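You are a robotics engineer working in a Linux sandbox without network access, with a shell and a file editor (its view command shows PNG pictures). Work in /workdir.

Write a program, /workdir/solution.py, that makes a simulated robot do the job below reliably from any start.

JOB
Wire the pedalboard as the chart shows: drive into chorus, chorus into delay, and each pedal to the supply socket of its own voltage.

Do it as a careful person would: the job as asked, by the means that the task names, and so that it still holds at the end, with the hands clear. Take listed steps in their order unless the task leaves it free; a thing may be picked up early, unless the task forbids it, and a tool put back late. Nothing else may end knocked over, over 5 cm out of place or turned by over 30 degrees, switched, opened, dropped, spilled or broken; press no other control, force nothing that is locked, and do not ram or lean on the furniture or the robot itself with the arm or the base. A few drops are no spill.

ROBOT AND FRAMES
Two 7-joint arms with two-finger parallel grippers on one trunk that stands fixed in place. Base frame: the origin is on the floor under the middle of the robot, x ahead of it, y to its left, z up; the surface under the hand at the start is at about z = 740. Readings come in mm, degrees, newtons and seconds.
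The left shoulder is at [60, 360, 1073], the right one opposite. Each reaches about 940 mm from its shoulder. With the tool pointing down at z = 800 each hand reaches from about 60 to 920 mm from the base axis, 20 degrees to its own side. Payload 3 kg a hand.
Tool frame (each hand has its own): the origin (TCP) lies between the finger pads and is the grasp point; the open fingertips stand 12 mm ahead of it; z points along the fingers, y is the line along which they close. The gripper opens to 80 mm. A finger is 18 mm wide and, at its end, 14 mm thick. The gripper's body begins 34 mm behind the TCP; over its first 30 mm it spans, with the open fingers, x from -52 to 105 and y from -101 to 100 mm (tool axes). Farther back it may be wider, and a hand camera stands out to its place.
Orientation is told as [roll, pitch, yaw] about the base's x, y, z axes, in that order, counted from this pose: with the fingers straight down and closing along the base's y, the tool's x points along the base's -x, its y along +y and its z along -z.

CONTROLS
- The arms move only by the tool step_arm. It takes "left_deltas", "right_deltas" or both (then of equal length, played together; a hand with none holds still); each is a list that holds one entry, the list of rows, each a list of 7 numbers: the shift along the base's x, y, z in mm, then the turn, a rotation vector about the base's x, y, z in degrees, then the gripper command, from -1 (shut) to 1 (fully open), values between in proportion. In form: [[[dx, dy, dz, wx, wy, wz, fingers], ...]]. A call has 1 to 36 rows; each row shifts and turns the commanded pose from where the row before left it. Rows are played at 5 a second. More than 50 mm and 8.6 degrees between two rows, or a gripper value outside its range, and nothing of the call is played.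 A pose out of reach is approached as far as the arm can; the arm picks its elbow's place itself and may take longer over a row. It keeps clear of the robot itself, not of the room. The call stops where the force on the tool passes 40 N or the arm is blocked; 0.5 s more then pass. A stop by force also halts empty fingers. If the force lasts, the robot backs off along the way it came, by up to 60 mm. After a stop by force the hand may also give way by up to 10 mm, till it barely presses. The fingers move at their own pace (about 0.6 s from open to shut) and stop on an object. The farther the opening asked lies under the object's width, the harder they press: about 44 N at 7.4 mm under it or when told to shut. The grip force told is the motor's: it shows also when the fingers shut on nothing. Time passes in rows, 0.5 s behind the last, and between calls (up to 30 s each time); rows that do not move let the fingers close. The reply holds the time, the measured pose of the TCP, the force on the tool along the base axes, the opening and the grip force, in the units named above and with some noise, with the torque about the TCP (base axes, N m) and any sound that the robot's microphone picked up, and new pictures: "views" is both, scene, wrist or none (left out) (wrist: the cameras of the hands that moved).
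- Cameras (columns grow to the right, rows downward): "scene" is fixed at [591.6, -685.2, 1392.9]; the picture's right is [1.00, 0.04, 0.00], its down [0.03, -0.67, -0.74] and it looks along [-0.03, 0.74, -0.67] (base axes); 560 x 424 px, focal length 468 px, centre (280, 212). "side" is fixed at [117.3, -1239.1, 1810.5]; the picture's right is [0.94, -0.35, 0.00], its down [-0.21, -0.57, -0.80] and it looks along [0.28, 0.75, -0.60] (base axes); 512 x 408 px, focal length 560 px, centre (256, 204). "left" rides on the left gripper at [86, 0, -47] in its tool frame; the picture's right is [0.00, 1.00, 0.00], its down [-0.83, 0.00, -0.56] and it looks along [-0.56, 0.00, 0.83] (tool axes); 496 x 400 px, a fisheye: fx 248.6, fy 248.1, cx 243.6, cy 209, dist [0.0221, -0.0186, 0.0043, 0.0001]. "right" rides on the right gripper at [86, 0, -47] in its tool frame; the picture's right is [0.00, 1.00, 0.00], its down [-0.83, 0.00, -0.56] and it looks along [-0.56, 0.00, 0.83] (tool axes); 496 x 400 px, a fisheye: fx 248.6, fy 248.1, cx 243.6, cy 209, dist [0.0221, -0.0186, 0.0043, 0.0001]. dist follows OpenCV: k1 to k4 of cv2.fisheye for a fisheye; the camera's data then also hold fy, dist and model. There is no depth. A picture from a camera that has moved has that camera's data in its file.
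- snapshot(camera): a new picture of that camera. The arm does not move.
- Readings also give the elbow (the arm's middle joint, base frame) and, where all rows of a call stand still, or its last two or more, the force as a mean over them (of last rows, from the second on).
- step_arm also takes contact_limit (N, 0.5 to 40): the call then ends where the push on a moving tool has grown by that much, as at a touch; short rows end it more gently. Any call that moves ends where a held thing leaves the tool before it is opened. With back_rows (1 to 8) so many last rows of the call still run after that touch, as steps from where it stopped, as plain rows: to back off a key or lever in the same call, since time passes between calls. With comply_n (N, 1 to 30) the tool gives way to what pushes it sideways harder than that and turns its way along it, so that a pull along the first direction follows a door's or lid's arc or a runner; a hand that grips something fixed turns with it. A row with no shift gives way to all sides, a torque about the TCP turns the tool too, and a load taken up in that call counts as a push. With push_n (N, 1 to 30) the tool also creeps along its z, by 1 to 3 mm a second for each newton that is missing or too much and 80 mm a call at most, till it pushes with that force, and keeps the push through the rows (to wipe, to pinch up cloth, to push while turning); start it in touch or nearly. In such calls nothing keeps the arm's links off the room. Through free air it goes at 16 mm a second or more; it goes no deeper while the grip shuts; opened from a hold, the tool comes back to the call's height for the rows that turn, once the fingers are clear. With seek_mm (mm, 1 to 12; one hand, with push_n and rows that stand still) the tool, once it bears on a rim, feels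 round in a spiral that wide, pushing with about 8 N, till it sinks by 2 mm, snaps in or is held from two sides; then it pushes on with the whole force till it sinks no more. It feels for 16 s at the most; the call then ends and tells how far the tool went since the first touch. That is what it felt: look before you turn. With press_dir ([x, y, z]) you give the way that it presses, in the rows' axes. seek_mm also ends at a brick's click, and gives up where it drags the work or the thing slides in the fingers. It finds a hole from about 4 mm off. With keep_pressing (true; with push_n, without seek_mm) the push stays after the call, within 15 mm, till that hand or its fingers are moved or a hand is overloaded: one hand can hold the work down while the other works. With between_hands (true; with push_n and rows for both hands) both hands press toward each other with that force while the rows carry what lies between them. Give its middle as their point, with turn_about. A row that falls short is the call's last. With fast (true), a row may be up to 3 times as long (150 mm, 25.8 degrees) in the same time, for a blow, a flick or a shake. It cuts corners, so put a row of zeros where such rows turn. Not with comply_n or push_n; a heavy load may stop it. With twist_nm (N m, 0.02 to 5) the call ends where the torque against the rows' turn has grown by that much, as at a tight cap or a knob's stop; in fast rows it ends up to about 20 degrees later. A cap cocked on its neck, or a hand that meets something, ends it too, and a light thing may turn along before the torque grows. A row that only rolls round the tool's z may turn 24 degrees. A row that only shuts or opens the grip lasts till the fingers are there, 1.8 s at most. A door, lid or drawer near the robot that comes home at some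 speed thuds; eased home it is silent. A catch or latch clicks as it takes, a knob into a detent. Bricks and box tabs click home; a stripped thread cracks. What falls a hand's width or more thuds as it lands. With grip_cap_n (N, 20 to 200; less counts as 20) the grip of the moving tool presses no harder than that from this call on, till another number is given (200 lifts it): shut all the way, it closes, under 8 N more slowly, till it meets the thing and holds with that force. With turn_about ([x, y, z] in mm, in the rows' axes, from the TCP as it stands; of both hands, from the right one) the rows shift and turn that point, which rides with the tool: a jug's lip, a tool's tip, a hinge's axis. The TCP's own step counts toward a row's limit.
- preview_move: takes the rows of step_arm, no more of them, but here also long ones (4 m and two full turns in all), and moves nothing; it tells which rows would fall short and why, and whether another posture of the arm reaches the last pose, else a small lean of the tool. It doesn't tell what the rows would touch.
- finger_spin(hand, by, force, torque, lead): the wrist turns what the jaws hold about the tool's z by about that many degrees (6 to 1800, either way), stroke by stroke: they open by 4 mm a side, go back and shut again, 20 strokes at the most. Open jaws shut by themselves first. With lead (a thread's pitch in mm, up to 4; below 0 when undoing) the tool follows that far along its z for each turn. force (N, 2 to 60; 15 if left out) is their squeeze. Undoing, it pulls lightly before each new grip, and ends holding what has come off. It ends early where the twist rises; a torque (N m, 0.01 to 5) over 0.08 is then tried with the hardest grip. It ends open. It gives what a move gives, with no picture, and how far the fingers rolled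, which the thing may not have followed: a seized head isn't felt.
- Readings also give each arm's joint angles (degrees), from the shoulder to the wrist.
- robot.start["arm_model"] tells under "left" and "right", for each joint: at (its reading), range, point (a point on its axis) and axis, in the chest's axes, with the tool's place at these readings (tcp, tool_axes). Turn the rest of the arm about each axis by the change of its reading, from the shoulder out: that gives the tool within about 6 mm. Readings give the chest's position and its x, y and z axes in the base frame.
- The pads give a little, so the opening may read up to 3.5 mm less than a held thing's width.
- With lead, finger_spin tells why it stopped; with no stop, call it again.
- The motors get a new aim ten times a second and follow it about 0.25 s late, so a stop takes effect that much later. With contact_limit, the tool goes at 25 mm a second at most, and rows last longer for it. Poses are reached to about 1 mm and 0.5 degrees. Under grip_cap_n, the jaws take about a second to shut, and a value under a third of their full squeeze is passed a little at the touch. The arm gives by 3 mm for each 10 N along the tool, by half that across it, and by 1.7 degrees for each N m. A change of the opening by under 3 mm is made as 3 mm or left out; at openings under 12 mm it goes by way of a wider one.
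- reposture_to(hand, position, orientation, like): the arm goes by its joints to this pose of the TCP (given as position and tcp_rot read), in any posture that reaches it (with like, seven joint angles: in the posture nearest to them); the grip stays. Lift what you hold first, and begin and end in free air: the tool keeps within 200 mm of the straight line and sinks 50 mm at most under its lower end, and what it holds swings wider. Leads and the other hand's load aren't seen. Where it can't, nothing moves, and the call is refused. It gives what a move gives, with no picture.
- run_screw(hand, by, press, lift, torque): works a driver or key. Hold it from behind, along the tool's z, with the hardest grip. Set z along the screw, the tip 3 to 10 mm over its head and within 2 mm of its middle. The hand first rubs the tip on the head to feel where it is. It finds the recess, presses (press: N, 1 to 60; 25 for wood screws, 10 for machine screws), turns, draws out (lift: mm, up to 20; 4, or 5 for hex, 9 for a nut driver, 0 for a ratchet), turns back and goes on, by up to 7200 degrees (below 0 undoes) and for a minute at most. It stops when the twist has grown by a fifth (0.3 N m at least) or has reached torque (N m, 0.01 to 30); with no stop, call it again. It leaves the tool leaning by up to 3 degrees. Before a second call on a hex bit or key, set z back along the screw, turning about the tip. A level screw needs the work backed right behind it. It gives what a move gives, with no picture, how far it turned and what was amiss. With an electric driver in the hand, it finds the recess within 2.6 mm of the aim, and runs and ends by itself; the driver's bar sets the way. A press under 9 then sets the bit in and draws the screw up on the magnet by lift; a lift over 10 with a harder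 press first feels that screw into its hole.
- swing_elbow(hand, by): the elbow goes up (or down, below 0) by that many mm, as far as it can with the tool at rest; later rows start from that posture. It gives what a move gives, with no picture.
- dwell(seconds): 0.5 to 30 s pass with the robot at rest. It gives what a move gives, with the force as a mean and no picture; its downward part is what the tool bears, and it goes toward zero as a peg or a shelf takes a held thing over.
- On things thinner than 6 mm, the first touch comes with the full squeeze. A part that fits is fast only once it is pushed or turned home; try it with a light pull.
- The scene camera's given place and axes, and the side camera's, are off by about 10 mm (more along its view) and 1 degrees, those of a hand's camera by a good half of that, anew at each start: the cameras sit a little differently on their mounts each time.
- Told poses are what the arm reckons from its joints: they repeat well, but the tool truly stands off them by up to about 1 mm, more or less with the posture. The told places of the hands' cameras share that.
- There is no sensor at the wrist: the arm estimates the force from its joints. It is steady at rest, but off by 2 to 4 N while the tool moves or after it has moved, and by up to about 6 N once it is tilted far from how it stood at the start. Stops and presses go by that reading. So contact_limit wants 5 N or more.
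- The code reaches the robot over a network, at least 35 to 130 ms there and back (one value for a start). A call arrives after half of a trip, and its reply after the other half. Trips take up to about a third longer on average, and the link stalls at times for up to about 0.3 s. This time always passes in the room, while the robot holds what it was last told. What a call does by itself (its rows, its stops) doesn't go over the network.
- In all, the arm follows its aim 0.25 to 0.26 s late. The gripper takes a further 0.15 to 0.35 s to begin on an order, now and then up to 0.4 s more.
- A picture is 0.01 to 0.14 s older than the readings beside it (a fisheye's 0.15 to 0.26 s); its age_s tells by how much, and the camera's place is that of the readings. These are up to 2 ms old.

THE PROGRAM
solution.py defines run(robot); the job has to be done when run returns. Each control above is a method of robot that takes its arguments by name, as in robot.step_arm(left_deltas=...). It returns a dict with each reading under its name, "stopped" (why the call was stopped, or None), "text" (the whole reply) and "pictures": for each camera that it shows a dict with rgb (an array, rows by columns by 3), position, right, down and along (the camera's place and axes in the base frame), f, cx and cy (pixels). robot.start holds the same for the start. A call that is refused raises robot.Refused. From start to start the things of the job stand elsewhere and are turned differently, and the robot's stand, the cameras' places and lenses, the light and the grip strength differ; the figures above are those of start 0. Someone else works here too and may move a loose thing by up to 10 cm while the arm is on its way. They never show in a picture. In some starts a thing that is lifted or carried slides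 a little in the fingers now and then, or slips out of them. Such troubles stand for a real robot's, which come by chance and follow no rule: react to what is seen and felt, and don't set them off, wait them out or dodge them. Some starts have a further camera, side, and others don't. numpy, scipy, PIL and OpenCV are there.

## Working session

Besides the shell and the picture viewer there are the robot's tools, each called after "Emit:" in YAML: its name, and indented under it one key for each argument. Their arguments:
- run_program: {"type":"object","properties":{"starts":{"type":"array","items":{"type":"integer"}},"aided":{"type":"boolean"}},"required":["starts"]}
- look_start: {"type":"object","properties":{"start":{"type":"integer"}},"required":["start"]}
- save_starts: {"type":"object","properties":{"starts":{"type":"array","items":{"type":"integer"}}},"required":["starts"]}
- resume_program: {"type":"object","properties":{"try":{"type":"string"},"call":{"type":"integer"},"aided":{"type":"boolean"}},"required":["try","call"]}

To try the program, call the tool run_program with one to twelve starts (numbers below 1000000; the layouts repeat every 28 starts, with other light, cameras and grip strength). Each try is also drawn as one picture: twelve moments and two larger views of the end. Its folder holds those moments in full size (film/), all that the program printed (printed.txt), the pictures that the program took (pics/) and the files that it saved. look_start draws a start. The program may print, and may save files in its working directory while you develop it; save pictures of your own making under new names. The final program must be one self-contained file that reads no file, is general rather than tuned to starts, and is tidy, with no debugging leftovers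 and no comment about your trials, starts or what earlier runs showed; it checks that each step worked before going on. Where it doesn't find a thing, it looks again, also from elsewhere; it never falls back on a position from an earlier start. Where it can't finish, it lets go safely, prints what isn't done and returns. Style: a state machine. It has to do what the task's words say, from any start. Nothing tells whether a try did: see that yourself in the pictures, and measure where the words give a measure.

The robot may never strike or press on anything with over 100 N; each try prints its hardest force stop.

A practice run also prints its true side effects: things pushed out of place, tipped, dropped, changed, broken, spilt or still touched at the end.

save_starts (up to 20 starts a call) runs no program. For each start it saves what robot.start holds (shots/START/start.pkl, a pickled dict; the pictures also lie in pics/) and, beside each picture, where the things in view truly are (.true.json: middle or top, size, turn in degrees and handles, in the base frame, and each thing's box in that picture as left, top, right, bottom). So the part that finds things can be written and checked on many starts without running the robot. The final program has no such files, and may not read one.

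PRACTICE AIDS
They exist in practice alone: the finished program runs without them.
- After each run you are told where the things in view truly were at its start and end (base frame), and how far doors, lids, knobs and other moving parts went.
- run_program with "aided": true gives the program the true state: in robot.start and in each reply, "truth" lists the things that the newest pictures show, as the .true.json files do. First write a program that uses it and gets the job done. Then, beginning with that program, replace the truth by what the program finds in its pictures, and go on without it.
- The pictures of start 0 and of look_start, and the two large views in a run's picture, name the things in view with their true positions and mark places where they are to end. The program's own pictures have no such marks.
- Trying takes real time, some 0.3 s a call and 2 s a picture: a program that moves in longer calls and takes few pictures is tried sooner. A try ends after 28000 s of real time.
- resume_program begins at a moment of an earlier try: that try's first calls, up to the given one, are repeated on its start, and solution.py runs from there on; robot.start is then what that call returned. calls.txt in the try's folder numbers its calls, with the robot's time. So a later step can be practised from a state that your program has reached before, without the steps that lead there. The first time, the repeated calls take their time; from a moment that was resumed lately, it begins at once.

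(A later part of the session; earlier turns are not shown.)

View /workdir/tmp/o.png

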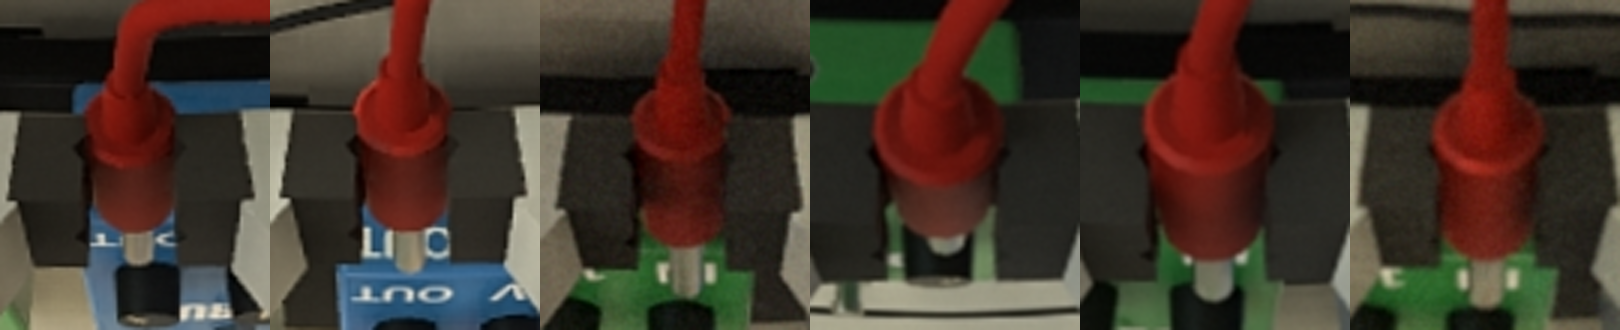

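```bash
cd /workdir && cat mk.sh && wc -l src/*.py && ls runs | tail -20 && ls dev tmp | head -80
```

```text
#!/bin/bash
cd /workdir; cat src/[a-z]_*.py "$@" > solution.py; python3 -m py_compile solution.py
  106 src/a_base.py
  214 src/b_board.py
  294 src/c_table.py
   32 src/d_held.py
  163 src/e_rig.py
   86 src/f_survey.py
  262 src/g_plan.py
  352 src/h_job.py
   48 src/z_dev.py
 1557 total
005_start0
006_start0
007_start0
008_start21
008_start4
009_start0
010_start0
011_start0
012_start0
013_start0
014_start0
015_start0
016_start1
016_start2
017_start0
017_start14
017_start2
017_start21
017_start4
017_start7
dev:
e1.py
e2.py
e3.py
e4.py
e5.py
e6.py
e7.py
e8.py
geo0.py
layouts.py
lib0.py
off.py
x.py

tmp:
a.png
a1.py
a2.py
a3.py
a4.py
a5.py
a6.py
a7.py
b.png
c.py
held.pkl
m.py
mont.py
mp.pkl
o.png
p
sc0.png
sc1.png
sc2.png
t1.py
t10.py
t11.py
t12.py
t2.py
t3.py
t4.py
t5.py
t6.py
t7.py
t8.py
t9.py
vb.pkl
```

```bash
cd /workdir && cat src/a_base.py src/b_board.py
```

```text
"""Wires the pedalboard: two patch leads between the pedals, one power lead per pedal to the supply.

Units are mm, degrees and newtons; positions are in the robot's base frame.
"""
import enum
import itertools
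import math
from dataclasses import dataclass

import cv2
import numpy as np
from scipy import ndimage
from scipy.optimize import least_squares, minimize
from scipy.spatial.transform import Rotation

HANDS = ("left", "right")
SIDE = {"left": 1.0, "right": -1.0}
UP = np.array([0.0, 0.0, 1.0])
TABLE_Z = 740.0
FINGERTIP = 12.0                       # the fingertips stand this far ahead of the TCP
CAMERA_IN_TOOL = np.array([86.0, 0.0, -47.0])
FINGER_SHAPE = ((9, (0, 14), (-10, 12)), (11, (3, 27), (-34, -8)))      # half x, y outward from the pad, z
HAND_SHAPE = (((-20, 20), (-102, 102), (-90, -34)), ((65, 106), (-22, 22), (-90, -45)),
              ((-53, -28), (-22, 22), (-90, -47)))                      # body, camera and connector, in tool axes


class Trouble(Exception):
    """A step went wrong in a way that the job has to react to."""


def unit(degrees):
    """The level unit vector with this heading."""
    return np.array([math.cos(math.radians(degrees)), math.sin(math.radians(degrees)), 0.0])


def wrap(degrees):
    return (degrees + 180.0) % 360.0 - 180.0


def lattice(*axes):
    return np.array(list(itertools.product(*axes)), float)


def tool_axes(roll=0.0, pitch=0.0, yaw=0.0):
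    """The tool's axes, as columns, for an orientation as the robot tells it."""
    return Rotation.from_euler("xyz", [roll, pitch, yaw], degrees=True).as_matrix() @ np.diag([-1.0, 1.0, -1.0])


# ---------------------------------------------------------------- cameras

class View:
    """A picture from a hand camera. `mount` corrects the camera's told place: a shift and a turn in its own axes."""

    def __init__(self, hand, picture, mount, tool_pose, opening):
        self.hand, self.opening = hand, opening
        self.picture = picture  #DEV
        self.tcp, self.tool = tool_pose[:3], tool_axes(*tool_pose[3:])
        self.rgb = np.ascontiguousarray(picture["rgb"])
        u, _, vt = np.linalg.svd(np.stack([picture["right"], picture["down"], picture["along"]], axis=1))
        self.told_axes = u @ vt
        self.told_position = np.array(picture["position"], float)
        self.focal = np.array([picture["f"], picture.get("fy", picture["f"])])
        self.centre = np.array([picture["cx"], picture["cy"]])
        self.dist = np.array(picture.get("dist", np.zeros(4)), float)
        self.set_mount(mount)

    def set_mount(self, mount):
        self.position = self.told_position + self.told_axes @ mount[:3]
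        self.axes = self.told_axes @ Rotation.from_rotvec(mount[3:], degrees=True).as_matrix()

    def _stretch(self, angle):
        k, a2 = self.dist, angle * angle
        return 1 + a2 * (k[0] + a2 * (k[1] + a2 * (k[2] + a2 * k[3])))

    def project(self, points):
        local = (np.asarray(points, float) - self.position) @ self.axes
        radius = np.hypot(local[..., 0], local[..., 1]) + 1e-9
        angle = np.arctan2(radius, local[..., 2])
        return local[..., :2] * (angle * self._stretch(angle) / radius)[..., None] * self.focal + self.centre

    def rays(self, pixels):
        flat = (np.asarray(pixels, float) - self.centre) / self.focal
        radius = np.hypot(flat[..., 0], flat[..., 1]) + 1e-12
        angle = radius
        for _ in range(6):
            angle = radius / self._stretch(angle)
        local = np.concatenate([flat * (np.sin(angle) / radius)[..., None], np.cos(angle)[..., None]], axis=-1)
        return local @ self.axes.T

    def resample(self, points, image=None):
        """The picture, or an image of its size, as it falls on a grid of points."""
        pixels = self.project(points).astype(np.float32)
        return cv2.remap(self.rgb if image is None else image, pixels[..., 0], pixels[..., 1], cv2.INTER_LINEAR)


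def plane_grid(origin, row_step, column_step, rows, columns):
    return (np.asarray(origin, float) + np.arange(rows)[:, None, None] * np.asarray(row_step, float)
            + np.arange(columns)[None, :, None] * np.asarray(column_step, float))


def peaks(score, radius, least):
    """Rows and columns of the local maxima that reach `least`, the best first."""
    top = cv2.dilate(score, np.ones((2 * radius + 1, 2 * radius + 1), np.uint8))
    found = np.argwhere((score >= top) & (score >= least))
    return found[np.argsort(-score[found[:, 0], found[:, 1]])]


# ---------------------------------------------------------------- the board

PEDALS = ("drive", "chorus", "delay")
BOXES = PEDALS + ("supply",)
BOX_HUES = {"drive": (5, 21), "chorus": (88, 128), "delay": (38, 75)}    # as on the chart
BOX_SATURATION = {"drive": 160, "chorus": 60, "delay": 95}
SOCKET_PITCH = 31.0
SOCKET_HEIGHT = 36.5
LABEL_HEIGHT = 15.0


def colour_mask(rgb, box):
    hsv = cv2.cvtColor(rgb, cv2.COLOR_RGB2HSV)
    low, high = BOX_HUES[box]
    return (hsv[..., 0] >= low) & (hsv[..., 0] <= high) & (hsv[..., 1] >= BOX_SATURATION[box]) & (hsv[..., 2] > 30)


def spot_pedals(views):
    """Rough place of each pedal's middle socket from its colour, or None if a pedal isn't seen."""
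    step = 3.0
    grid = plane_grid([400, -600, TABLE_Z + SOCKET_HEIGHT], [step, 0, 0], [0, step, 0], 200, 400)
    places = {}
    for box in PEDALS:
        found = []
        for view in views:
            mask = cv2.morphologyEx(colour_mask(view.resample(grid), box).astype(np.uint8), cv2.MORPH_CLOSE,
                                    np.ones((3, 3), np.uint8))
            count, labels, stats, _ = cv2.connectedComponentsWithStats(mask)
            for label in range(1, count):
                blob = grid[labels == label]
                front = blob[blob[:, 0] < blob[:, 0].min() + 25]
                if 4000 < len(blob) * step ** 2 < 30000 and 70 < np.ptp(front[:, 1]) < 135:
                    place = np.array([blob[:, 0].min() + 10, front[:, 1].mean(), TABLE_Z + SOCKET_HEIGHT])
                    found.append((np.linalg.norm(place - view.position), place))
        if not found:
            return None
        places[box] = min(found, key=lambda entry: entry[0])[1]
    gaps = [np.linalg.norm(places[a] - places[b]) for a, b in itertools.combinations(PEDALS, 2)]
    return places if 80 < min(gaps) and max(gaps) < 330 else None


def ring_kernel(inner, outer, step):
    reach = int(7.0 / step)
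    radius = np.hypot(*np.mgrid[-reach:reach + 1, -reach:reach + 1]) * step
    kernel = np.clip((radius - inner) / step + 0.5, 0, 1) * np.clip((outer - radius) / step + 0.5, 0, 1)
    return (kernel / kernel.sum()).astype(np.float32)


def find_holes(view, middle, along):
    """Dark round holes near the upright plane through `middle` along `along`: (pixel, point, box, strength) each."""
    step, margin = 0.5, 17
    nearest = middle + along * ((view.position - middle) @ along)
    grid = plane_grid(nearest - 220 * along - 36 * UP, step * UP, step * along, 144, 880)
    rgb = view.resample(grid)
    value = rgb.max(axis=2).astype(np.float32)
    core, smooth = (cv2.GaussianBlur(value, (0, 0), sigma / step) for sigma in (1.2, 0.9))
    sectors = np.array([np.roll(smooth, np.round(4.7 / step * unit(a)[:2]).astype(int), (0, 1))
                        for a in range(0, 360, 45)])
    darkest, brightest = sectors.min(axis=0), sectors.max(axis=0)
    strength = (darkest - core) / (darkest + 8) - 0.25 * (brightest - darkest) / (brightest + 8)
    edge_kernel, around = ring_kernel(3.2, 4.2, step) - ring_kernel(-1, 2.4, step), ring_kernel(5.0, 7.0, step)
    holes = []
    for row, column in peaks(strength[margin:-margin, margin:-margin], 8, 0.07)[:40] + margin:
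        near = rgb[row - 14:row + 15, column - 14:column + 15]
        shares = {box: (colour_mask(near, box) * around).sum() for box in PEDALS}
        box = max(PEDALS, key=shares.get)
        if shares[box] < 0.6:
            box = "supply"
            if (np.ptp(near, axis=2) * around).sum() > 0.45 * (darkest[row, column] + 8):
                continue
        edge = cv2.matchTemplate(value[row - 17:row + 18, column - 17:column + 18], edge_kernel, cv2.TM_CCORR)
        weight = np.maximum(edge - 0.8 * edge.max(), 0) + 1e-6
        point = (grid[row - 3:row + 4, column - 3:column + 4] * weight[..., None]).sum(axis=(0, 1)) / weight.sum()
        holes.append((view.project(point), point, box, float(strength[row, column])))
    return holes


def find_socket_rows(holes, along):
    """For each box the best row of three evenly spaced holes, ordered against `along`, that is from left to right."""
    rows = {}
    for box in BOXES:
        own = sorted((hole for hole in holes if hole[2] == box), key=lambda hole: -hole[1] @ along)[:30]
        best = 0.0
        for trio in itertools.combinations(own, 3):
            a, b, c = (hole[1] for hole in trio)
            strength = min(hole[3] for hole in trio) + 0.3 * sum(hole[3] for hole in trio)
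            if (abs(np.linalg.norm(a - c) - 2 * SOCKET_PITCH) < 14 and np.linalg.norm(a + c - 2 * b) < 3.5
                    and abs(a[2] - c[2]) < 7 and strength > best):
                best, rows[box] = strength, trio
    return rows


def locate_row(view, trio):
    """Where the middle hole of a level row is, judged by how wide the row looks."""
    a, b, c = view.rays([hole[0] for hole in trio])
    width = np.linalg.norm(a / a[2] - c / c[2])
    return view.position - b / b[2] * 2 * SOCKET_PITCH / width


class Board:
    """The row of boxes. Its frame: `inward` points into the sockets, `along` to the left along the faces."""

    def __init__(self, origin, yaw, offsets):
        self.origin, self.yaw, self.offsets = np.array(origin, float), float(yaw), dict(offsets)
        self.inward, self.along = unit(yaw), unit(yaw + 90)

    def socket(self, box, index):
        """The mouth of a socket; index 0 is the box's left one."""
        return self.origin + self.along * self.left((box, index))

    def place(self, out, left, z):
        """The point `out` in front of the faces and `left` of the origin."""
        point = self.origin - out * self.inward + left * self.along
        return np.array([point[0], point[1], z])

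    def coordinates(self, points):
        offset = np.asarray(points, float)[..., :2] - self.origin[:2]
        return -offset @ self.inward[:2], offset @ self.along[:2]

    def left(self, socket):
        return self.offsets[socket[0]] + (1 - socket[1]) * SOCKET_PITCH

    def span(self):
        """From where to where along the board the boxes stand."""
        ends = [self.offsets[box] + side * (54.0 if box == "supply" else 47.0) for box in BOXES for side in (-1, 1)]
        return min(ends), max(ends)

    def middle(self):
        return float(np.mean(self.span()))

    def solids(self, seated):
        """The plate, the boxes, their knobs and the plugs in the sockets `seated`, as ranges of out, left and z."""
        low, high = self.span()
        plugs = [((0, 38), (left - 7, left + 7), (self.origin[2] - 7, self.origin[2] + 6))
                 for left in map(self.left, seated)]
        return plugs + [((-135, 2.5), (low - 11, high + 11), (TABLE_Z + 11, TABLE_Z + 25)),
                        ((-120, 0), (low, high), (TABLE_Z + 25, TABLE_Z + 64)),
                        ((-120, -24), (low, high), (TABLE_Z + 25, TABLE_Z + 77))]


def adjust(sightings, board, mounts):
    """Fits the board and both camera mounts to sightings (view, box, index, pixel).

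    Returns the board, the mounts and each sighting's error in pixels.
    """
    by_view = {}
    for number, (view, *_) in enumerate(sightings):
        by_view.setdefault(id(view), (view, []))[1].append(number)
    pixels = np.array([sighting[3] for sighting in sightings])
    which = np.array([BOXES.index(sighting[1]) for sighting in sightings])
    within = np.array([(1 - sighting[2]) * SOCKET_PITCH for sighting in sightings])
    first_offsets = np.array([board.offsets[box] for box in BOXES])

    def unpack(x):
        origin = board.origin + x[12] * board.inward + x[13] * UP
        return Board(origin, x[14], zip(BOXES, x[15:])), {"left": x[:6], "right": x[6:12]}

    def errors(x):
        trial, trial_mounts = unpack(x)
        points = trial.origin + (x[15:][which] + within)[:, None] * trial.along
        found = np.empty_like(pixels)
        for view, numbers in by_view.values():
            view.set_mount(trial_mounts[view.hand])
            found[numbers] = view.project(points[numbers])
        return found - pixels

    def residuals(x):
        return np.concatenate([errors(x).ravel(), x[:12] / np.tile([12, 12, 20, 1.5, 1.5, 1.5], 2),
                               (x[15:] - first_offsets) / 500])

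    x = np.concatenate([mounts["left"], mounts["right"], [0, 0, board.yaw], first_offsets])
    x = least_squares(residuals, x, loss="soft_l1", f_scale=3.0, max_nfev=25).x
    x = least_squares(residuals, x, loss="cauchy", f_scale=1.0, max_nfev=25).x
    return *unpack(x), np.linalg.norm(errors(x), axis=1)



def label_picture(views, board, box, index):
    """The white print over a socket, seen straight on, from the view that faces it best."""
    middle = board.socket(box, index) + LABEL_HEIGHT * UP

    def clearness(view):
        offset = middle - view.position
        column, row = view.project(middle)
        in_sight = 40 < column < view.rgb.shape[1] - 40 and 40 < row < view.centre[1] + 60
        return in_sight * (offset @ board.inward) / np.linalg.norm(offset) ** 2

    step = 0.33
    grid = plane_grid(middle + 15.5 * board.along + 8.5 * UP, -step * UP, -step * board.along, 52, 94)
    ink = max(views, key=clearness).resample(grid).min(axis=2).astype(np.float32)
    paper, white = np.percentile(ink, [35, 97]).tolist()
    return cv2.GaussianBlur(np.clip((ink - paper) / (white - paper + 1), 0, 1), (0, 0), 1.0)


def read_wiring(views, board):
    """The links that the chart asks for, as (kind of lead, socket, socket), with the sockets told by their labels."""
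    labels = {(box, index): label_picture(views, board, box, index) for box in BOXES for index in range(3)}

    def likeness(a, b):
        return max(cv2.matchTemplate(labels[p], labels[q][5:-5, 4:-4], cv2.TM_CCOEFF_NORMED).max()
                   for p, q in ((a, b), (b, a)))

    def breadth(socket):
        return int(labels[socket][8:-8, 10:-10].max(axis=0).sum())

    inputs = {box: min((0, 2), key=lambda index: breadth((box, index))) for box in PEDALS}    # IN is shorter than OUT
    fits = np.array([[likeness((box, 1), ("supply", index)) for index in range(3)] for box in PEDALS])
    totals = sorted((fits[range(3), order].sum(), order) for order in itertools.permutations(range(3)))
    LOG.labels = (labels, fits, [breadth((box, k)) for box in PEDALS for k in (0, 2)])  #DEV
    if totals[-1][0] - totals[-2][0] < 0.06:
        raise Trouble("the voltages on the labels can't be told apart")
    return ([(PATCH, (a, 2 - inputs[a]), (b, inputs[b])) for a, b in zip(PEDALS, PEDALS[1:])]
            + [(POWER, (box, 1), ("supply", index)) for box, index in zip(PEDALS, totals[-1][1])])
```

```bash
cd /workdir && cat src/c_table.py src/d_held.py
```

```text
# ---------------------------------------------------------------- the leads on the table

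@dataclass(frozen=True)
class Kind:
    """The sizes of a kind of lead. A plug is a pin, a round body and a tapered relief, which the cable leaves."""
    name: str
    diameter: float
    pin: float
    cable: float
    gauge: float
    body: float = 27.0
    relief: float = 10.0

    @property
    def nose(self):
        return self.body / 2 + self.pin

    @property
    def heel(self):
        return self.body / 2 + self.relief


PATCH = Kind("patch", diameter=14.0, pin=30.0, cable=190.0, gauge=4.7)
POWER = Kind("power", diameter=11.0, pin=9.5, cable=450.0, gauge=3.7)
UNSEEN_LEAD = 45.0                     # the cost of leaving a lead unexplained, against the costs of traced cables


@dataclass(eq=False)
class Plug:
    """A plug as seen from above: the middle of its body and the heading of its pin."""
    kind: Kind
    centre: np.ndarray
    heading: float
    score: float

    def point(self, ahead):
        return self.centre + ahead * unit(self.heading)[:2]


def outline(view, corners):
    """The convex outline in the picture of a box, given by its eight corners in binary order."""
    blend = np.linspace(0, 1, 5)[:, None]
    edges = [corners[a] + blend * (corners[a | bit] - corners[a]) for a in range(8) for bit in (1, 2, 4)]
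    return cv2.convexHull(np.round(view.project(np.concatenate(edges))).astype(np.int32))


def open_sight(view, board, seated):
    """The pixels that show neither the lens's rim, nor the own hand, nor the board with its seated plugs."""
    rows, columns = view.rgb.shape[:2]
    mask = np.zeros((rows, columns), np.uint8)
    cv2.circle(mask, np.round(view.centre).astype(int), int(1.03 * view.focal[0]), 255, -1)
    mask[:2], mask[:, :2], mask[:, -2:], mask[-60:] = 0, 0, 0, 0
    half = view.opening / 2
    for side, (length, breadth, height) in itertools.product((-1, 1), FINGER_SHAPE):
        corners = lattice((-length - 2, length + 2), side * (half + np.add(breadth, (-3, 3))), np.add(height, (-2, 3)))
        cv2.fillConvexPoly(mask, outline(view, view.tcp + corners @ view.tool.T), 0)
    for outs, lefts, heights in board.solids(seated):
        cuts = np.linspace(*lefts, math.ceil(np.ptp(lefts) / 32) + 1)
        for piece in zip(cuts, cuts[1:]):
            corners = np.array([board.place(*corner) for corner in itertools.product(outs, piece, heights)])
            if np.linalg.norm(corners.mean(axis=0)[:2] - view.position[:2]) < 500:
                cv2.fillConvexPoly(mask, outline(view, corners), 0)
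    return mask


class Map:
    """A level plane seen from above, pieced together from views: how black and how red it is at each place."""

    def __init__(self, views, board, seated, low, high, step, height):
        self.low, self.step = np.array(low, float), step
        shape = np.ceil((np.array(high) - low) / step).astype(int)
        self.rgb = np.zeros((*shape, 3), np.uint8)  #DEV
        self.black, self.red = np.zeros(shape, np.float32), np.zeros(shape, np.float32)
        nearest = np.full(shape, np.inf, np.float32)
        for view in views:
            first = np.clip((view.position[:2] - 400 - self.low) / step, 0, shape - 1).astype(int)
            last = np.clip((view.position[:2] + 400 - self.low) / step, first + 1, shape).astype(int)
            window = np.s_[first[0]:last[0], first[1]:last[1]]
            grid = plane_grid([*(self.low + first * step), TABLE_Z + height], [step, 0, 0], [0, step, 0],
                              *(last - first))
            layers = view.resample(grid, np.dstack([view.rgb, open_sight(view, board, seated)]))
            rgb, seen = layers[..., :3], layers[..., 3] > 250
            border = cv2.distanceTransform(seen.astype(np.uint8), cv2.DIST_L2, 3) * step
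            distance = np.linalg.norm(grid[..., :2] - view.position[:2], axis=-1) + 25 * np.maximum(12 - border, 0)
            better = seen & (distance < nearest[window])
            self.rgb[window][better] = rgb[better]  #DEV
            for whole, part in zip((nearest, self.black, self.red), (distance, *self._classify(rgb, seen))):
                whole[window][better] = part[better]
        self.seen = np.isfinite(nearest).astype(np.float32)

    def _classify(self, rgb, seen):
        """Black is what is much darker than the table right around it, so that shadows don't count."""
        def disc(diameter):
            return cv2.getStructuringElement(cv2.MORPH_ELLIPSE, (int(diameter / self.step) | 1,) * 2)

        red, green, blue = (cv2.GaussianBlur(rgb[..., k].astype(np.float32), (0, 0), 0.6) for k in range(3))
        level = np.round(green).astype(np.uint8)
        ground = cv2.morphologyEx(cv2.medianBlur(level * seen, 3), cv2.MORPH_CLOSE, disc(27)).astype(np.float32)
        floor = cv2.erode(np.where(seen, level, 255).astype(np.uint8), disc(7))
        black = np.clip(((ground - green) / np.maximum(ground - floor, 0.4 * ground + 3) - 0.35) / 0.45, 0, 1)
        redness = np.clip(((red - 2 * green + blue) / (red + 20) - 0.05) / 0.4, 0, 1)
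        return black * (1 - np.minimum(2 * redness, 1)), redness

    def colour(self, kind):
        return self.red if kind is PATCH else self.black

    def sample(self, layer, points):
        index = (np.asarray(points)[..., :2] - self.low) / self.step
        return ndimage.map_coordinates(layer, np.moveaxis(index, -1, 0), order=1)

    def points(self, mask):
        return np.argwhere(mask) * self.step + self.low


def placed(shape, centres, headings):
    """The points of a flat shape for each pair of centre and heading."""
    angle = np.radians(np.asarray(headings, float))[..., None]
    x = shape[:, 0] * np.cos(angle) - shape[:, 1] * np.sin(angle)
    y = shape[:, 0] * np.sin(angle) + shape[:, 1] * np.cos(angle)
    return np.asarray(centres)[..., None, :2] + np.stack([x, y], axis=-1)


def plug_likeness(table, kind, centres, headings, margin):
    """How well a plug's outline fits at these places: its colour inside it, and something else around it."""
    half, radius = kind.body / 2, kind.diameter / 2
    lengthwise = np.linspace(margin - half, half - margin, 6)
    parts = ((lattice(lengthwise, [margin - radius, 0, radius - margin]), 1.0),
             (lattice([-half - 3, -half - 7, -half - 12], [0]), 0.3),
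             (lattice(lengthwise, [radius + margin + 0.5]), -0.25),
             (lattice(lengthwise, [-radius - margin - 0.5]), -0.25),
             (lattice([half + margin + 1, half + margin + 5, half + 14], [1.5 - radius, 0, radius - 1.5]), -0.4),
             (lattice([-half - 5, -half - 9], [-radius - 0.5, radius + 0.5]), -0.15))
    layer = table.colour(kind) + 0.4 * (1 - table.seen)
    return sum(weight * table.sample(layer, placed(shape, centres, headings)).mean(axis=-1)
               for shape, weight in parts) / 1.3


def polish_plug(table, plug, margin):
    """The plug moved to where its outline fits best."""
    centre, heading, score = plug.centre, plug.heading, plug.score
    for size in (1.5, 1.0, 0.6, 0.3):
        steps = np.array(list(itertools.product((-2, -1, 0, 1, 2), repeat=3))) * size
        centres, headings = placed(steps[:, :2], centre, heading), heading + 2.5 * steps[:, 2]
        scores = plug_likeness(table, plug.kind, centres, headings, margin)
        weights = np.exp((scores - scores.max()) / 0.006)
        weights /= weights.sum()
        centre, heading, score = weights @ centres, weights @ headings, scores.max()
    return Plug(plug.kind, centre, wrap(heading), float(score))


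def overlap(plug, other):
    x, y = placed((plug.centre - other.centre)[None], [0, 0], -other.heading)[0]
    return abs(x) < plug.kind.body and abs(y) < 0.7 * plug.kind.diameter


def find_plugs(table, kind, margin=2.0, least=0.55):
    """All that looks like a loose plug of this kind, the best first; a doubtful one is listed both ways round."""
    solid = (table.colour(kind) > 0.5).astype(np.uint8)
    depth = cv2.distanceTransform(solid, cv2.DIST_L2, 5) * table.step
    ridge = depth > cv2.dilate(depth, None) - table.step / 2
    seeds = table.points(ridge & (depth > 0.3 * kind.diameter))
    if not len(seeds):
        return []
    seeds = seeds[np.unique(np.round(seeds / 2.5), axis=0, return_index=True)[1]]
    headings = np.arange(0, 360, 10.0)
    scores = plug_likeness(table, kind, seeds[:, None], headings[None], margin)
    rough, plugs = [], []
    for seed, turn in zip(*np.unravel_index(np.argsort(-scores, axis=None), scores.shape)):
        if scores[seed, turn] < least - 0.12 or len(rough) >= 30:
            break
        if all(np.linalg.norm(seeds[seed] - other.centre) > 12 or abs(wrap(headings[turn] - other.heading)) > 90
               for other in rough):
            rough.append(Plug(kind, seeds[seed], headings[turn], 0.0))
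    for plug in sorted((polish_plug(table, plug, margin) for plug in rough), key=lambda plug: -plug.score):
        rivals = [other for other in plugs if overlap(plug, other)]
        if plug.score > least and all(abs(wrap(plug.heading - other.heading)) > 90 and other.score < plug.score + 0.2
                                      for other in rivals):
            plugs.append(plug)
    return plugs[:20]


def without_parallax(plug, view):
    """Seen from behind or ahead, the end of a round body seems shifted lengthwise."""
    slope = (plug.centre - view.position[:2]) @ unit(plug.heading)[:2] / (view.position[2] - TABLE_Z)
    return Plug(plug.kind, plug.point(-0.35 * plug.kind.diameter * slope), plug.heading, plug.score)


def seat_gap(level, board, kind, socket):
    """How far a plug stands out of its socket, by where its body ends on a map at that height; None if it is gone."""
    gaps, flank = np.arange(-4, kind.pin + 3, 0.5), kind.diameter / 2 - 1.3
    ends = np.array([board.place(kind.body + gap, board.left(socket), 0) for gap in gaps])
    body, behind = (level.sample(level.colour(kind), placed(lattice(way * np.arange(1, 7), (-flank, flank)), ends,
                                                            board.yaw)).mean(axis=-1) for way in (1, -1))
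    step = body - behind
    LOG.step = step.max()  #DEV
    return float(gaps[step.argmax()]) if step.max() > 0.55 else None


class Trace:
    """All likely courses of the cable that leaves a plug, grown step by step along its colour."""
    STEP = 6.0
    TURNS = np.array([0, -3, 3, -7, 7, -12, 12, -19, 19], float)

    def __init__(self, table, miss, plug, beam=350):
        points, angles, costs = plug.point(-plug.kind.heel)[None], np.array([plug.heading + 180]), np.zeros(1)
        self.layers = [(points, angles, costs, None)]
        for _ in range(int(plug.kind.cable / self.STEP) + 5):
            parents = np.repeat(np.arange(len(costs)), len(self.TURNS))
            turns = np.tile(self.TURNS, len(costs))
            angles = angles[parents] + turns
            strides = self.STEP * np.stack([np.cos(np.radians(angles)), np.sin(np.radians(angles))], axis=1)
            points = points[parents] + strides
            costs = (costs[parents] + (turns / 22) ** 2 + 0.5 * table.sample(miss, points)
                     + 0.5 * table.sample(miss, points - strides / 2))
            order = np.argsort(costs)
            cells = np.round(np.column_stack([points / 2.5, angles % 360 / 8])[order]).astype(np.int64)
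            keep = order[np.sort(np.unique(cells @ [1 << 30, 1 << 10, 1], return_index=True)[1])[:beam]]
            points, angles, costs = points[keep], angles[keep], costs[keep]
            self.layers.append((points, angles, costs, parents[keep]))
            if costs[0] > 0.7 * UNSEEN_LEAD:
                break

    def best(self, closing_cost):
        """The cheapest course, where closing_cost(length, points, headings) is added for ending there."""
        totals = [costs + closing_cost(k * self.STEP, points, angles)
                  for k, (points, angles, costs, _) in enumerate(self.layers)]
        last = int(np.argmin([total.min() for total in totals]))
        index, course = int(totals[last].argmin()), []
        for points, _, _, parents in self.layers[last::-1]:
            course.append(points[index])
            index = None if parents is None else parents[index]
        return float(totals[last].min()), np.array(course[::-1])

    def to_plug(self, plug):
        """Cost and course if the cable ends in this loose plug."""
        def closing(length, points, angles):
            gap = placed(points - plug.point(-plug.kind.heel), [0, 0], -plug.heading)
            return ((gap[:, 1] / 4) ** 2 + (np.maximum(np.abs(gap[:, 0]) - self.STEP, 0) / 4) ** 2
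                    + (wrap(angles - plug.heading) / 35) ** 2 + ((length - gap[:, 0] - plug.kind.cable) / 9) ** 2)
        return self.best(closing)

    def to_socket(self, kind, heel):
        """Cost and course if the cable rises to a seated plug's heel; that raised part isn't traced."""
        def closing(length, points, angles):
            rest, gap = kind.cable - length, heel[:2] - points
            distance, bearing = np.linalg.norm(gap, axis=1), np.degrees(np.arctan2(gap[:, 1], gap[:, 0]))
            return (((distance - 0.85 * rest) / 18) ** 2 + (wrap(angles - bearing) / 50) ** 2
                    + (0.02 * rest if 70 <= rest <= 110 else 1e3))
        return self.best(closing)

    def to_nowhere(self, kind):
        """Cost and course if the cable's other end isn't seen."""
        return self.best(lambda length, *_: 0.3 * abs(kind.cable - length))


def miss_costs(table, kind):
    """What it costs a traced cable to pass each place: nothing on the middle of its colour, little where hidden."""
    own = cv2.GaussianBlur(table.colour(kind), (0, 0), 1.0 / table.step)
    other = table.colour(POWER if kind is PATCH else PATCH)
    cover = np.maximum(cv2.dilate(1 - table.seen, None, iterations=2), 0.9 * cv2.dilate(other, None))
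    return np.minimum(1.6 * np.clip(1 - own / 0.8, 0, 1), 1.6 - 1.25 * cover).astype(np.float32)


def tethered_plug(table, kind, plugs, free_leads, heel, suspicion):
    """Which of these plugs ends the lead that hangs from the seated plug with this heel; None if that isn't clear.

    The other plugs have to be explained as the ends of `free_leads` further leads. `suspicion` is an extra cost of
    taking a plug for the tethered one.
    """
    miss = miss_costs(table, kind)
    traces = {plug: Trace(table, miss, plug) for plug in plugs}
    doubt = {plug: 100 * (0.85 - plug.score) for plug in plugs}
    leads = {(plug,): doubt[plug] + min(traces[plug].to_nowhere(kind)[0], 35) + 14 for plug in plugs}
    for a, b in itertools.combinations(plugs, 2):
        if np.linalg.norm(a.centre - b.centre) < kind.cable + 2 * kind.heel + 25 and not overlap(a, b):
            leads[a, b] = doubt[a] + doubt[b] + min(traces[a].to_plug(b)[0], traces[b].to_plug(a)[0], 50)
    leads = sorted(((cost, ends) for ends, cost in leads.items() if cost < UNSEEN_LEAD), key=lambda lead: lead[0])

    def cheapest(count, options, taken):
        return min([count * UNSEEN_LEAD] + [
            cost + cheapest(count - 1, options[number + 1:], taken + ends)
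            for number, (cost, ends) in enumerate(options if count else ())
            if not any(overlap(end, other) for end in ends for other in taken)])

    choices = [(UNSEEN_LEAD + cheapest(free_leads, leads, ()), None)]
    for plug in plugs:
        own = doubt[plug] + min(traces[plug].to_socket(kind, heel)[0], 35) + suspicion(plug)
        choices.append((own + cheapest(free_leads, leads[:40], (plug,)), plug))
    choices.sort(key=lambda choice: choice[0])
    LOG.sorted = (plugs, leads, choices, traces)  #DEV
    least, best = choices[0]
    rivals = [cost for cost, plug in choices[1:] if not (plug and best and overlap(plug, best))]
    return best if min(rivals, default=np.inf) > least + 8 else None


def held_patch_plug(view):
    """How a patch plug sits in the fingers, from the two red rims of its body; None if they aren't seen.

    Returns the body's middle in the tool's axes and the angle by which the pin points up.
    """
    red, green, blue = (view.rgb[..., k].astype(np.float32) for k in range(3))
    redness = np.maximum(np.minimum(red - green, red - 2 * green + blue), 4)
    rear, front = np.radians(np.linspace(-50, 10, 7)), np.radians(np.linspace(20, 65, 7))
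    around = np.concatenate([rear, np.pi - rear, front, np.pi - front])
    lengthwise = np.repeat([1, -1], len(around) // 2) * (PATCH.body / 2 - 1.7)        # the rims are rounded

    def contrast(image, trials, width):
        tilt = np.radians(trials[:, 3:])
        total = 0.0
        for sign in (1, -1):
            radius = PATCH.diameter / 2 + 0.1 - sign * width
            down = -radius * np.sin(around)
            local = np.stack(np.broadcast_arrays(lengthwise * np.cos(tilt) - down * np.sin(tilt), radius * np.cos(around),
                                                 lengthwise * np.sin(tilt) + down * np.cos(tilt)), axis=-1)
            pixels = view.project(view.tcp + (local + trials[:, None, :3]) @ view.tool.T)
            total += sign * ndimage.map_coordinates(image, [pixels[..., 1], pixels[..., 0]], order=1)
        return total.mean(axis=1)

    trials = lattice(range(-10, 9), (-1, 0, 1), range(1, 14), range(-27, 19, 3))
    best = trials[contrast(cv2.GaussianBlur(redness / (redness + 25), (0, 0), 2.0), trials, 1.2).argmax()]
    smooth = cv2.GaussianBlur(redness, (0, 0), 0.9)
    fit = minimize(lambda x: -contrast(smooth, x[None], 0.5)[0], best, method="Nelder-Mead",
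                   options={"initial_simplex": best + np.vstack([np.zeros(4), np.diag([1, 0.5, 1, 2])])})
    LOG.fit = fit.fun  #DEV
    return (fit.x[:3] * [1, 0, 1], fit.x[3] + 1.0) if -fit.fun > 12 else None
```

```bash
cd /workdir && cat src/e_rig.py src/f_survey.py src/z_dev.py
```

```text
# ---------------------------------------------------------------- the arms

WRIST_BACK, WRIST_ASIDE = 207.0, 88.0      # the wrist's centre, from the TCP: along the tool and across it
ARM_STRETCH = (235.0, 712.0)               # from the shoulder to the wrist's centre


def pose(position, yaw=0.0, pitch=0.0, roll=0.0):
    """A tool pose as six numbers. The yaw isn't wrapped, so it also tells which way round the wrist stands."""
    return np.array([*position, roll, pitch, yaw], float)


def camera_pose(position, yaw=0.0, pitch=0.0, roll=0.0):
    """The tool pose that puts the hand's camera at this position."""
    return pose(np.asarray(position, float) - tool_axes(roll, pitch, yaw) @ CAMERA_IN_TOOL, yaw, pitch, roll)


def shifted(start, shift):
    return start + np.concatenate([shift, np.zeros(3)])


def at_height(start, z):
    return shifted(start, (z - start[2]) * UP)


class Rig:
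    """Moves the two arms through poses and takes their pictures."""

    def __init__(self, robot):
        self.robot = robot
        self.reading = robot.start
        self.mounts = {hand: np.zeros(6) for hand in HANDS}
        self.aim = {hand: pose(self.reading[hand + "_position"], *self.reading[hand + "_tcp_rot"][::-1])
                    for hand in HANDS}
        self.opening = {hand: 80.0 for hand in HANDS}
        self.sounds = ""
        model = robot.start["arm_model"]
        self.shoulder = {hand: np.add(self.reading["chest position"], model[hand]["point"][0]) for hand in HANDS}
        self.wrist_range = {hand: sorted(SIDE[hand] * np.array(model[hand]["range"][-1])) for hand in HANDS}

    def pose(self, hand):
        roll, pitch, yaw = self.reading[hand + "_tcp_rot"]
        return pose(self.reading[hand + "_position"], self.aim[hand][5] + wrap(yaw - self.aim[hand][5]), pitch, roll)

    def width(self, hand):
        return self.reading[hand + "_width"]

    def heard(self, sound):
        """Whether this sound was heard since it was last asked for."""
        found, self.sounds = sound in self.sounds, self.sounds.replace(sound, "")
        return found

    def _posture(self, hand, target):
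        """How far the arm is stretched at this pose, and in which direction."""
        approach = tool_axes(*target[3:])[:, 2]
        wrist = target[:3] - WRIST_BACK * approach - self.shoulder[hand]
        across = wrist - approach * (wrist @ approach)
        return (np.linalg.norm(wrist - WRIST_ASIDE * across / np.linalg.norm(across)),
                math.degrees(math.atan2(wrist[1], wrist[0])))

    def yaw_range(self, hand, target):
        bearing = self._posture(hand, target)[1]
        return bearing + self.wrist_range[hand][0] - 8, bearing + self.wrist_range[hand][1] + 8

    def strain(self, hand, *targets):
        """A cost that grows near the arm's limits and is infinite beyond them."""
        total = 0.0
        for target in targets:
            stretch, (low, high) = self._posture(hand, target)[0], self.yaw_range(hand, target)
            spare_turn = min(target[5] - low, high - target[5])
            if spare_turn < -1e-6 or not ARM_STRETCH[0] < stretch < ARM_STRETCH[1]:
                return np.inf
            total += max(stretch - ARM_STRETCH[1] + 35, 0) / 7 + max(20 - spare_turn, 0) / 10
        return total

    def _rows(self, hand, poses):
        rows = []
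        for before, after in zip(poses, poses[1:]):
            turn = Rotation.from_matrix(tool_axes(*after[3:]) @ tool_axes(*before[3:]).T).as_rotvec(degrees=True)
            rows.append([float(x) for x in (*(after[:3] - before[:3]), *turn, self.opening[hand] / 40.0 - 1.0)])
        return rows

    def _trace(self, hand, waypoints, stride, turn):
        """Poses one row apart along straight lines through the waypoints."""
        poses = [self.aim[hand]]
        for target in waypoints:
            change = target - poses[-1]
            count = math.ceil(max(np.linalg.norm(change[:3]) / stride, np.linalg.norm(change[3:]) / turn, 1e-6))
            poses += list(np.linspace(poses[-1], target, count + 1)[1:])
        return poses

    def move(self, paths, stride=45.0, rest=1, **options):
        """Takes each named hand through its waypoints, then rests some rows. Returns why it stopped early, or None."""
        traces = {hand: self._trace(hand, waypoints, stride, 8.0) for hand, waypoints in paths.items()}
        length = max(len(trace) for trace in traces.values()) + rest
        traces = {hand: trace + trace[-1:] * (length - len(trace)) for hand, trace in traces.items()}
        for first in range(0, length - 1, 36):
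            pieces = {hand: trace[first:first + 37] for hand, trace in traces.items()}
            deltas = {hand + "_deltas": [self._rows(hand, piece)] for hand, piece in pieces.items()}
            self.reading = self.robot.step_arm(**deltas, views="none", **options)
            self.sounds += " " + str(self.reading.get("heard") or "")
            stopped = self.reading["stopped"]
            for hand, piece in pieces.items():
                gaps = [np.linalg.norm(step[:3] - self.reading[hand + "_position"])
                        + abs(wrap(step[5] - self.reading[hand + "_tcp_rot"][2])) for step in piece]
                if not options and gaps[-1] > 12:
                    stopped = stopped or "the arm fell short"
                self.aim[hand] = piece[-1]
                if stopped or "push_n" in options:
                    self.aim[hand] = piece[int(np.argmin(gaps))]
                    self.aim[hand] = self.pose(hand)
            LOG.move(self, paths, options, stopped)  #DEV
            if stopped:
                return stopped
        return None

    def travel(self, paths, stride=45.0, rest=1):
        """A move through free air."""
        stopped = self.move(paths, stride, rest)
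        if stopped:
            raise Trouble(stopped)

    def straighten_elbow(self, hand):
        """Brings back an elbow that has wandered to the side. The hand must be high in free air."""
        joints, aim = self.reading[hand + "_joint angles"], self.aim[hand]
        if abs(joints[2]) > 22:
            bearing = SIDE[hand] * -self._posture(hand, aim)[1]
            like = [bearing, 20, 0, joints[3], 0, 70, bearing + SIDE[hand] * aim[5]]
            LOG.say("repost", hand=hand, joints=joints)  #DEV
            try:
                self.reading = self.robot.reposture_to(hand=hand, position=aim[:3].tolist(), like=like,
                                                       orientation=aim[3:].tolist())
            except self.robot.Refused:
                self.reading = self.robot.swing_elbow(hand=hand, by=150)
            LOG.say("   ->", joints=self.reading[hand + "_joint angles"], off=self.pose(hand) - aim, t=self.reading["time_s"])  #DEV

    def set_fingers(self, hand, opening):
        self.opening[hand] = opening
        self.move({hand: []}, rest=5)

    def reaches(self, hand, waypoints):
        """Whether the arm can follow these waypoints from where it stands."""
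        rows = self._rows(hand, self._trace(hand, waypoints, 1000.0, 120.0))
        try:
            reply = self.robot.preview_move(**{hand + "_deltas": [rows]})
        except self.robot.Refused:
            return False
        LOG.note("preview", text=reply["text"], hand=hand, waypoints=waypoints)  #DEV
        return "fall short" not in reply["text"]

    def view(self, hand, reply):
        return View(hand, reply["pictures"][hand], self.mounts[hand], self.pose(hand), self.width(hand))

    def look(self, hand):
        view = self.view(hand, self.robot.snapshot(camera=hand))
        LOG.look(self, view)  #DEV
        return view

    def look_from(self, poses):
        """Takes the hands to these poses, lets them settle and returns their pictures."""
        self.travel({hand: [target] for hand, target in poses.items()}, rest=4)
        return [self.look(hand) for hand in poses]


# ---------------------------------------------------------------- finding the board

# Camera stands for the calibration, about a socket: (distance in front, height above, yaw, pitch, roll).
CALIBRATION_STANDS = ((140, 135, 0, 0, 0), (135, 135, 42, 0, 0), (135, 135, -42, 0, 0), (105, 165, 0, 25, 0),
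                      (135, 140, 0, 5, 22), (135, 140, 0, 5, -22), (165, 110, 0, -15, 0), (125, 92, 0, 0, 0))


def search_pedals(rig):
    """Rough places of the pedals, from the first pictures or else from other viewpoints."""
    views = [rig.view(hand, rig.robot.start) for hand in HANDS]
    for x, y in ((560, 200), (480, 330), (640, 200)):
        places = spot_pedals(views)
        if places:
            return places
        views = rig.look_from({hand: pose([x, SIDE[hand] * y, 1060]) for hand in HANDS})
    return spot_pedals(views)


def first_board(rig, pedals):
    """A first estimate of the board from the rows of sockets, and the views that gave it."""
    ends = sorted(pedals.values(), key=lambda place: place[1])
    middle = np.mean(ends, axis=0)
    along = unit(90)
    views, places = [], {box: [] for box in BOXES}
    for shift, back in ((-55, 190), (55, 190), (-150, 160), (0, 150)):
        views += rig.look_from({hand: camera_pose(middle + [-back, shift + SIDE[hand] * 165, back])
                                for hand in HANDS})
        for view in views[-2:]:
            for box, trio in find_socket_rows(find_holes(view, middle, along), along).items():
                place = locate_row(view, trio)
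                if abs(place[2] - middle[2]) < 30 and abs(place[0] - middle[0]) < 70:
                    places[box].append((np.linalg.norm(place - view.position), place))
        if all(places.values()):
            nearest = {box: min(places[box], key=lambda entry: entry[0])[1] for box in BOXES}
            origin = np.mean(list(nearest.values()), axis=0)
            origin[2] = middle[2]
            line = np.array(list(nearest.values()))
            yaw = -math.degrees(math.atan(np.polyfit(line[:, 1], line[:, 0], 1)[0]))
            return Board(origin, yaw, {box: (nearest[box] - origin) @ unit(yaw + 90) for box in BOXES}), views
    return None, views


def calibration_views(rig, board):
    """Pictures of the outer boxes from many sides, and a close one of the inner boxes."""
    order = sorted(BOXES, key=board.offsets.get)
    outer, inner = {"left": order[3], "right": order[0]}, {"left": order[2], "right": order[1]}
    views = []
    for out, height, yaw, pitch, roll in CALIBRATION_STANDS:
        stand = -out * unit(board.yaw + yaw) + height * UP - 1.5 * roll * board.along
        views += rig.look_from({hand: camera_pose(board.socket(outer[hand], 1) - SIDE[hand] * 15 * board.along + stand,
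                                                  board.yaw + yaw, pitch, roll) for hand in HANDS})
    for hand in HANDS:
        aims = {other: board.socket(outer[other], 1) + SIDE[other] * 50 * board.along for other in HANDS}
        aims[hand] = board.socket(inner[hand], 1) + SIDE[hand] * 25 * board.along
        rig.move({other: [camera_pose(aims[other] - 140 * board.inward + 110 * UP, board.yaw)] for other in HANDS},
                 rest=4)
        views.append(rig.look(hand))
    return views


def calibrate(views, board, mounts):
    """The board and the camera mounts that explain these views, with the errors of the sightings."""
    sightings = []
    for view in views:
        rows = find_socket_rows(find_holes(view, board.origin, board.along), board.along)
        for box, trio in rows.items():
            if np.linalg.norm(locate_row(view, trio) - board.socket(box, 1)) < 45:
                sightings += [(view, box, index, hole[0]) for index, hole in enumerate(trio)]
    if len(sightings) < 36:
        raise Trouble("too few sockets were seen")
    board, mounts, _ = adjust(sightings, board, mounts)
    sightings = []
    for view in views:
        view.set_mount(mounts[view.hand])
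        holes = find_holes(view, board.origin, board.along)
        for box, index in itertools.product(BOXES, range(3)):
            socket = board.socket(box, index)
            if np.linalg.norm(socket - view.position) < 260:
                sightings += [(view, box, index, hole[0]) for hole in holes
                              if hole[2] == box and np.linalg.norm(hole[1] - socket) < 3.0]
    if any(sum(view.hand == hand for view, *_ in sightings) < 18 for hand in HANDS):
        raise Trouble("the sightings of the sockets don't agree")
    return adjust(sightings, board, mounts)



import pickle, time
np.set_printoptions(suppress=True,precision=1,linewidth=200)
class _Log:
    def __init__(s): s.tag=''; s.f=None; s.t0=time.time(); s.truth=None; s.time=0; s.txt=None; s.calls=0
    def _w(s,item):
        if s.f is None: s.f=open('log.pkl','wb')
        pickle.dump(item,s.f); s.f.flush()
    def say(s,name,**kw):
        if s.txt is None: s.txt=open('log.txt','w')
        f=lambda v: '%.1f'%v if isinstance(v,float) else '('+' '.join(map(f,v))+')' if isinstance(v,(tuple,list)) else str(v)
        s.txt.write('%3d %4.0f %4.0f %s %s\n'%(s.calls,s.time,time.time()-s.t0,name,' '.join(k+'='+f(v) for k,v in kw.items()))); s.txt.flush()
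    def move(s,rig,paths,options,stopped=None):
        r=rig.reading; s.time=r['time_s']
        s._w(dict(kind='move',tag=s.tag,call=s.calls,paths=paths,options=options,stopped=stopped,reading={k:v for k,v in r.items() if k not in('pictures',)}))
        if r.get('heard') and s.tag!='insert': s.say('HEARD',tag=s.tag,what=r['heard'])
        if stopped and not options: s.say('STOP',tag=s.tag,why=stopped[:150])
    def look(s,rig,view):
        s._w(dict(kind='look',tag=s.tag,call=s.calls,hand=view.hand,picture=view.picture,mount=rig.mounts[view.hand].copy(),pose=rig.pose(view.hand),width=rig.width(view.hand),time=rig.reading['time_s'],truth=s.truth))
    def note(s,name,**kw):
        s._w(dict(kind='note',name=name,tag=s.tag,call=s.calls,**kw))
        if name=='preview' and 'short' in kw['text']: s.say('preview',t=kw['text'][:110])
    def P(s,p): return '%.0f,%.0f@%.0f:%.2f'%(*p.centre,p.heading,p.score)
    def enough(s): return s.time>800 or s.calls>480
    def survey(s,job,link,free,plugs,wanted):
        ch=s.sorted[2] if job.planner.anchor else []
        s.note('survey',link=(link[0].name,*link[1:]),seated=set(job.seated),free=free,untouched=[(p.centre,p.heading) for p in job.untouched],expected=job.expected,setbacks=list(job.setbacks))
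        s.say('survey',link=link[0].name,n=len(plugs),plugs=[s.P(p) for p in wanted],costs=[float(c[0]) for c in ch[:3]],exp=job.expected)
    def plan(s,job):
        p=job.plan; g=p.grasp
        s.say('PLAN',hand=p.hand,plug=s.P(g.plug),g=(g.ahead,g.skew,g.pitch),yaw=float(p.yaw),to=p.socket or p.way[-1],cost=float(p.cost))
    def close(s,job,found):
        s.note('close',plug=(job.plan.grasp.plug.kind.name,job.plan.grasp.plug.centre,job.plan.grasp.plug.heading))
        s.say('close',found=[s.P(p) for p in found])
    def end(s): s.say('end',real=time.time()-s.t0,cpu=time.process_time())
    def wrap(s,robot):
        class P:
            def __getattr__(_,n):
                f=getattr(robot,n)
                if n not in('snapshot','step_arm','preview_move','reposture_to','swing_elbow'): return f
                def g(**k):
                    s.calls+=1; r=f(**k)
                    if n=='snapshot': s.truth=r.get('truth')
                    return r
                return g
        return P()
LOG=_Log()
```

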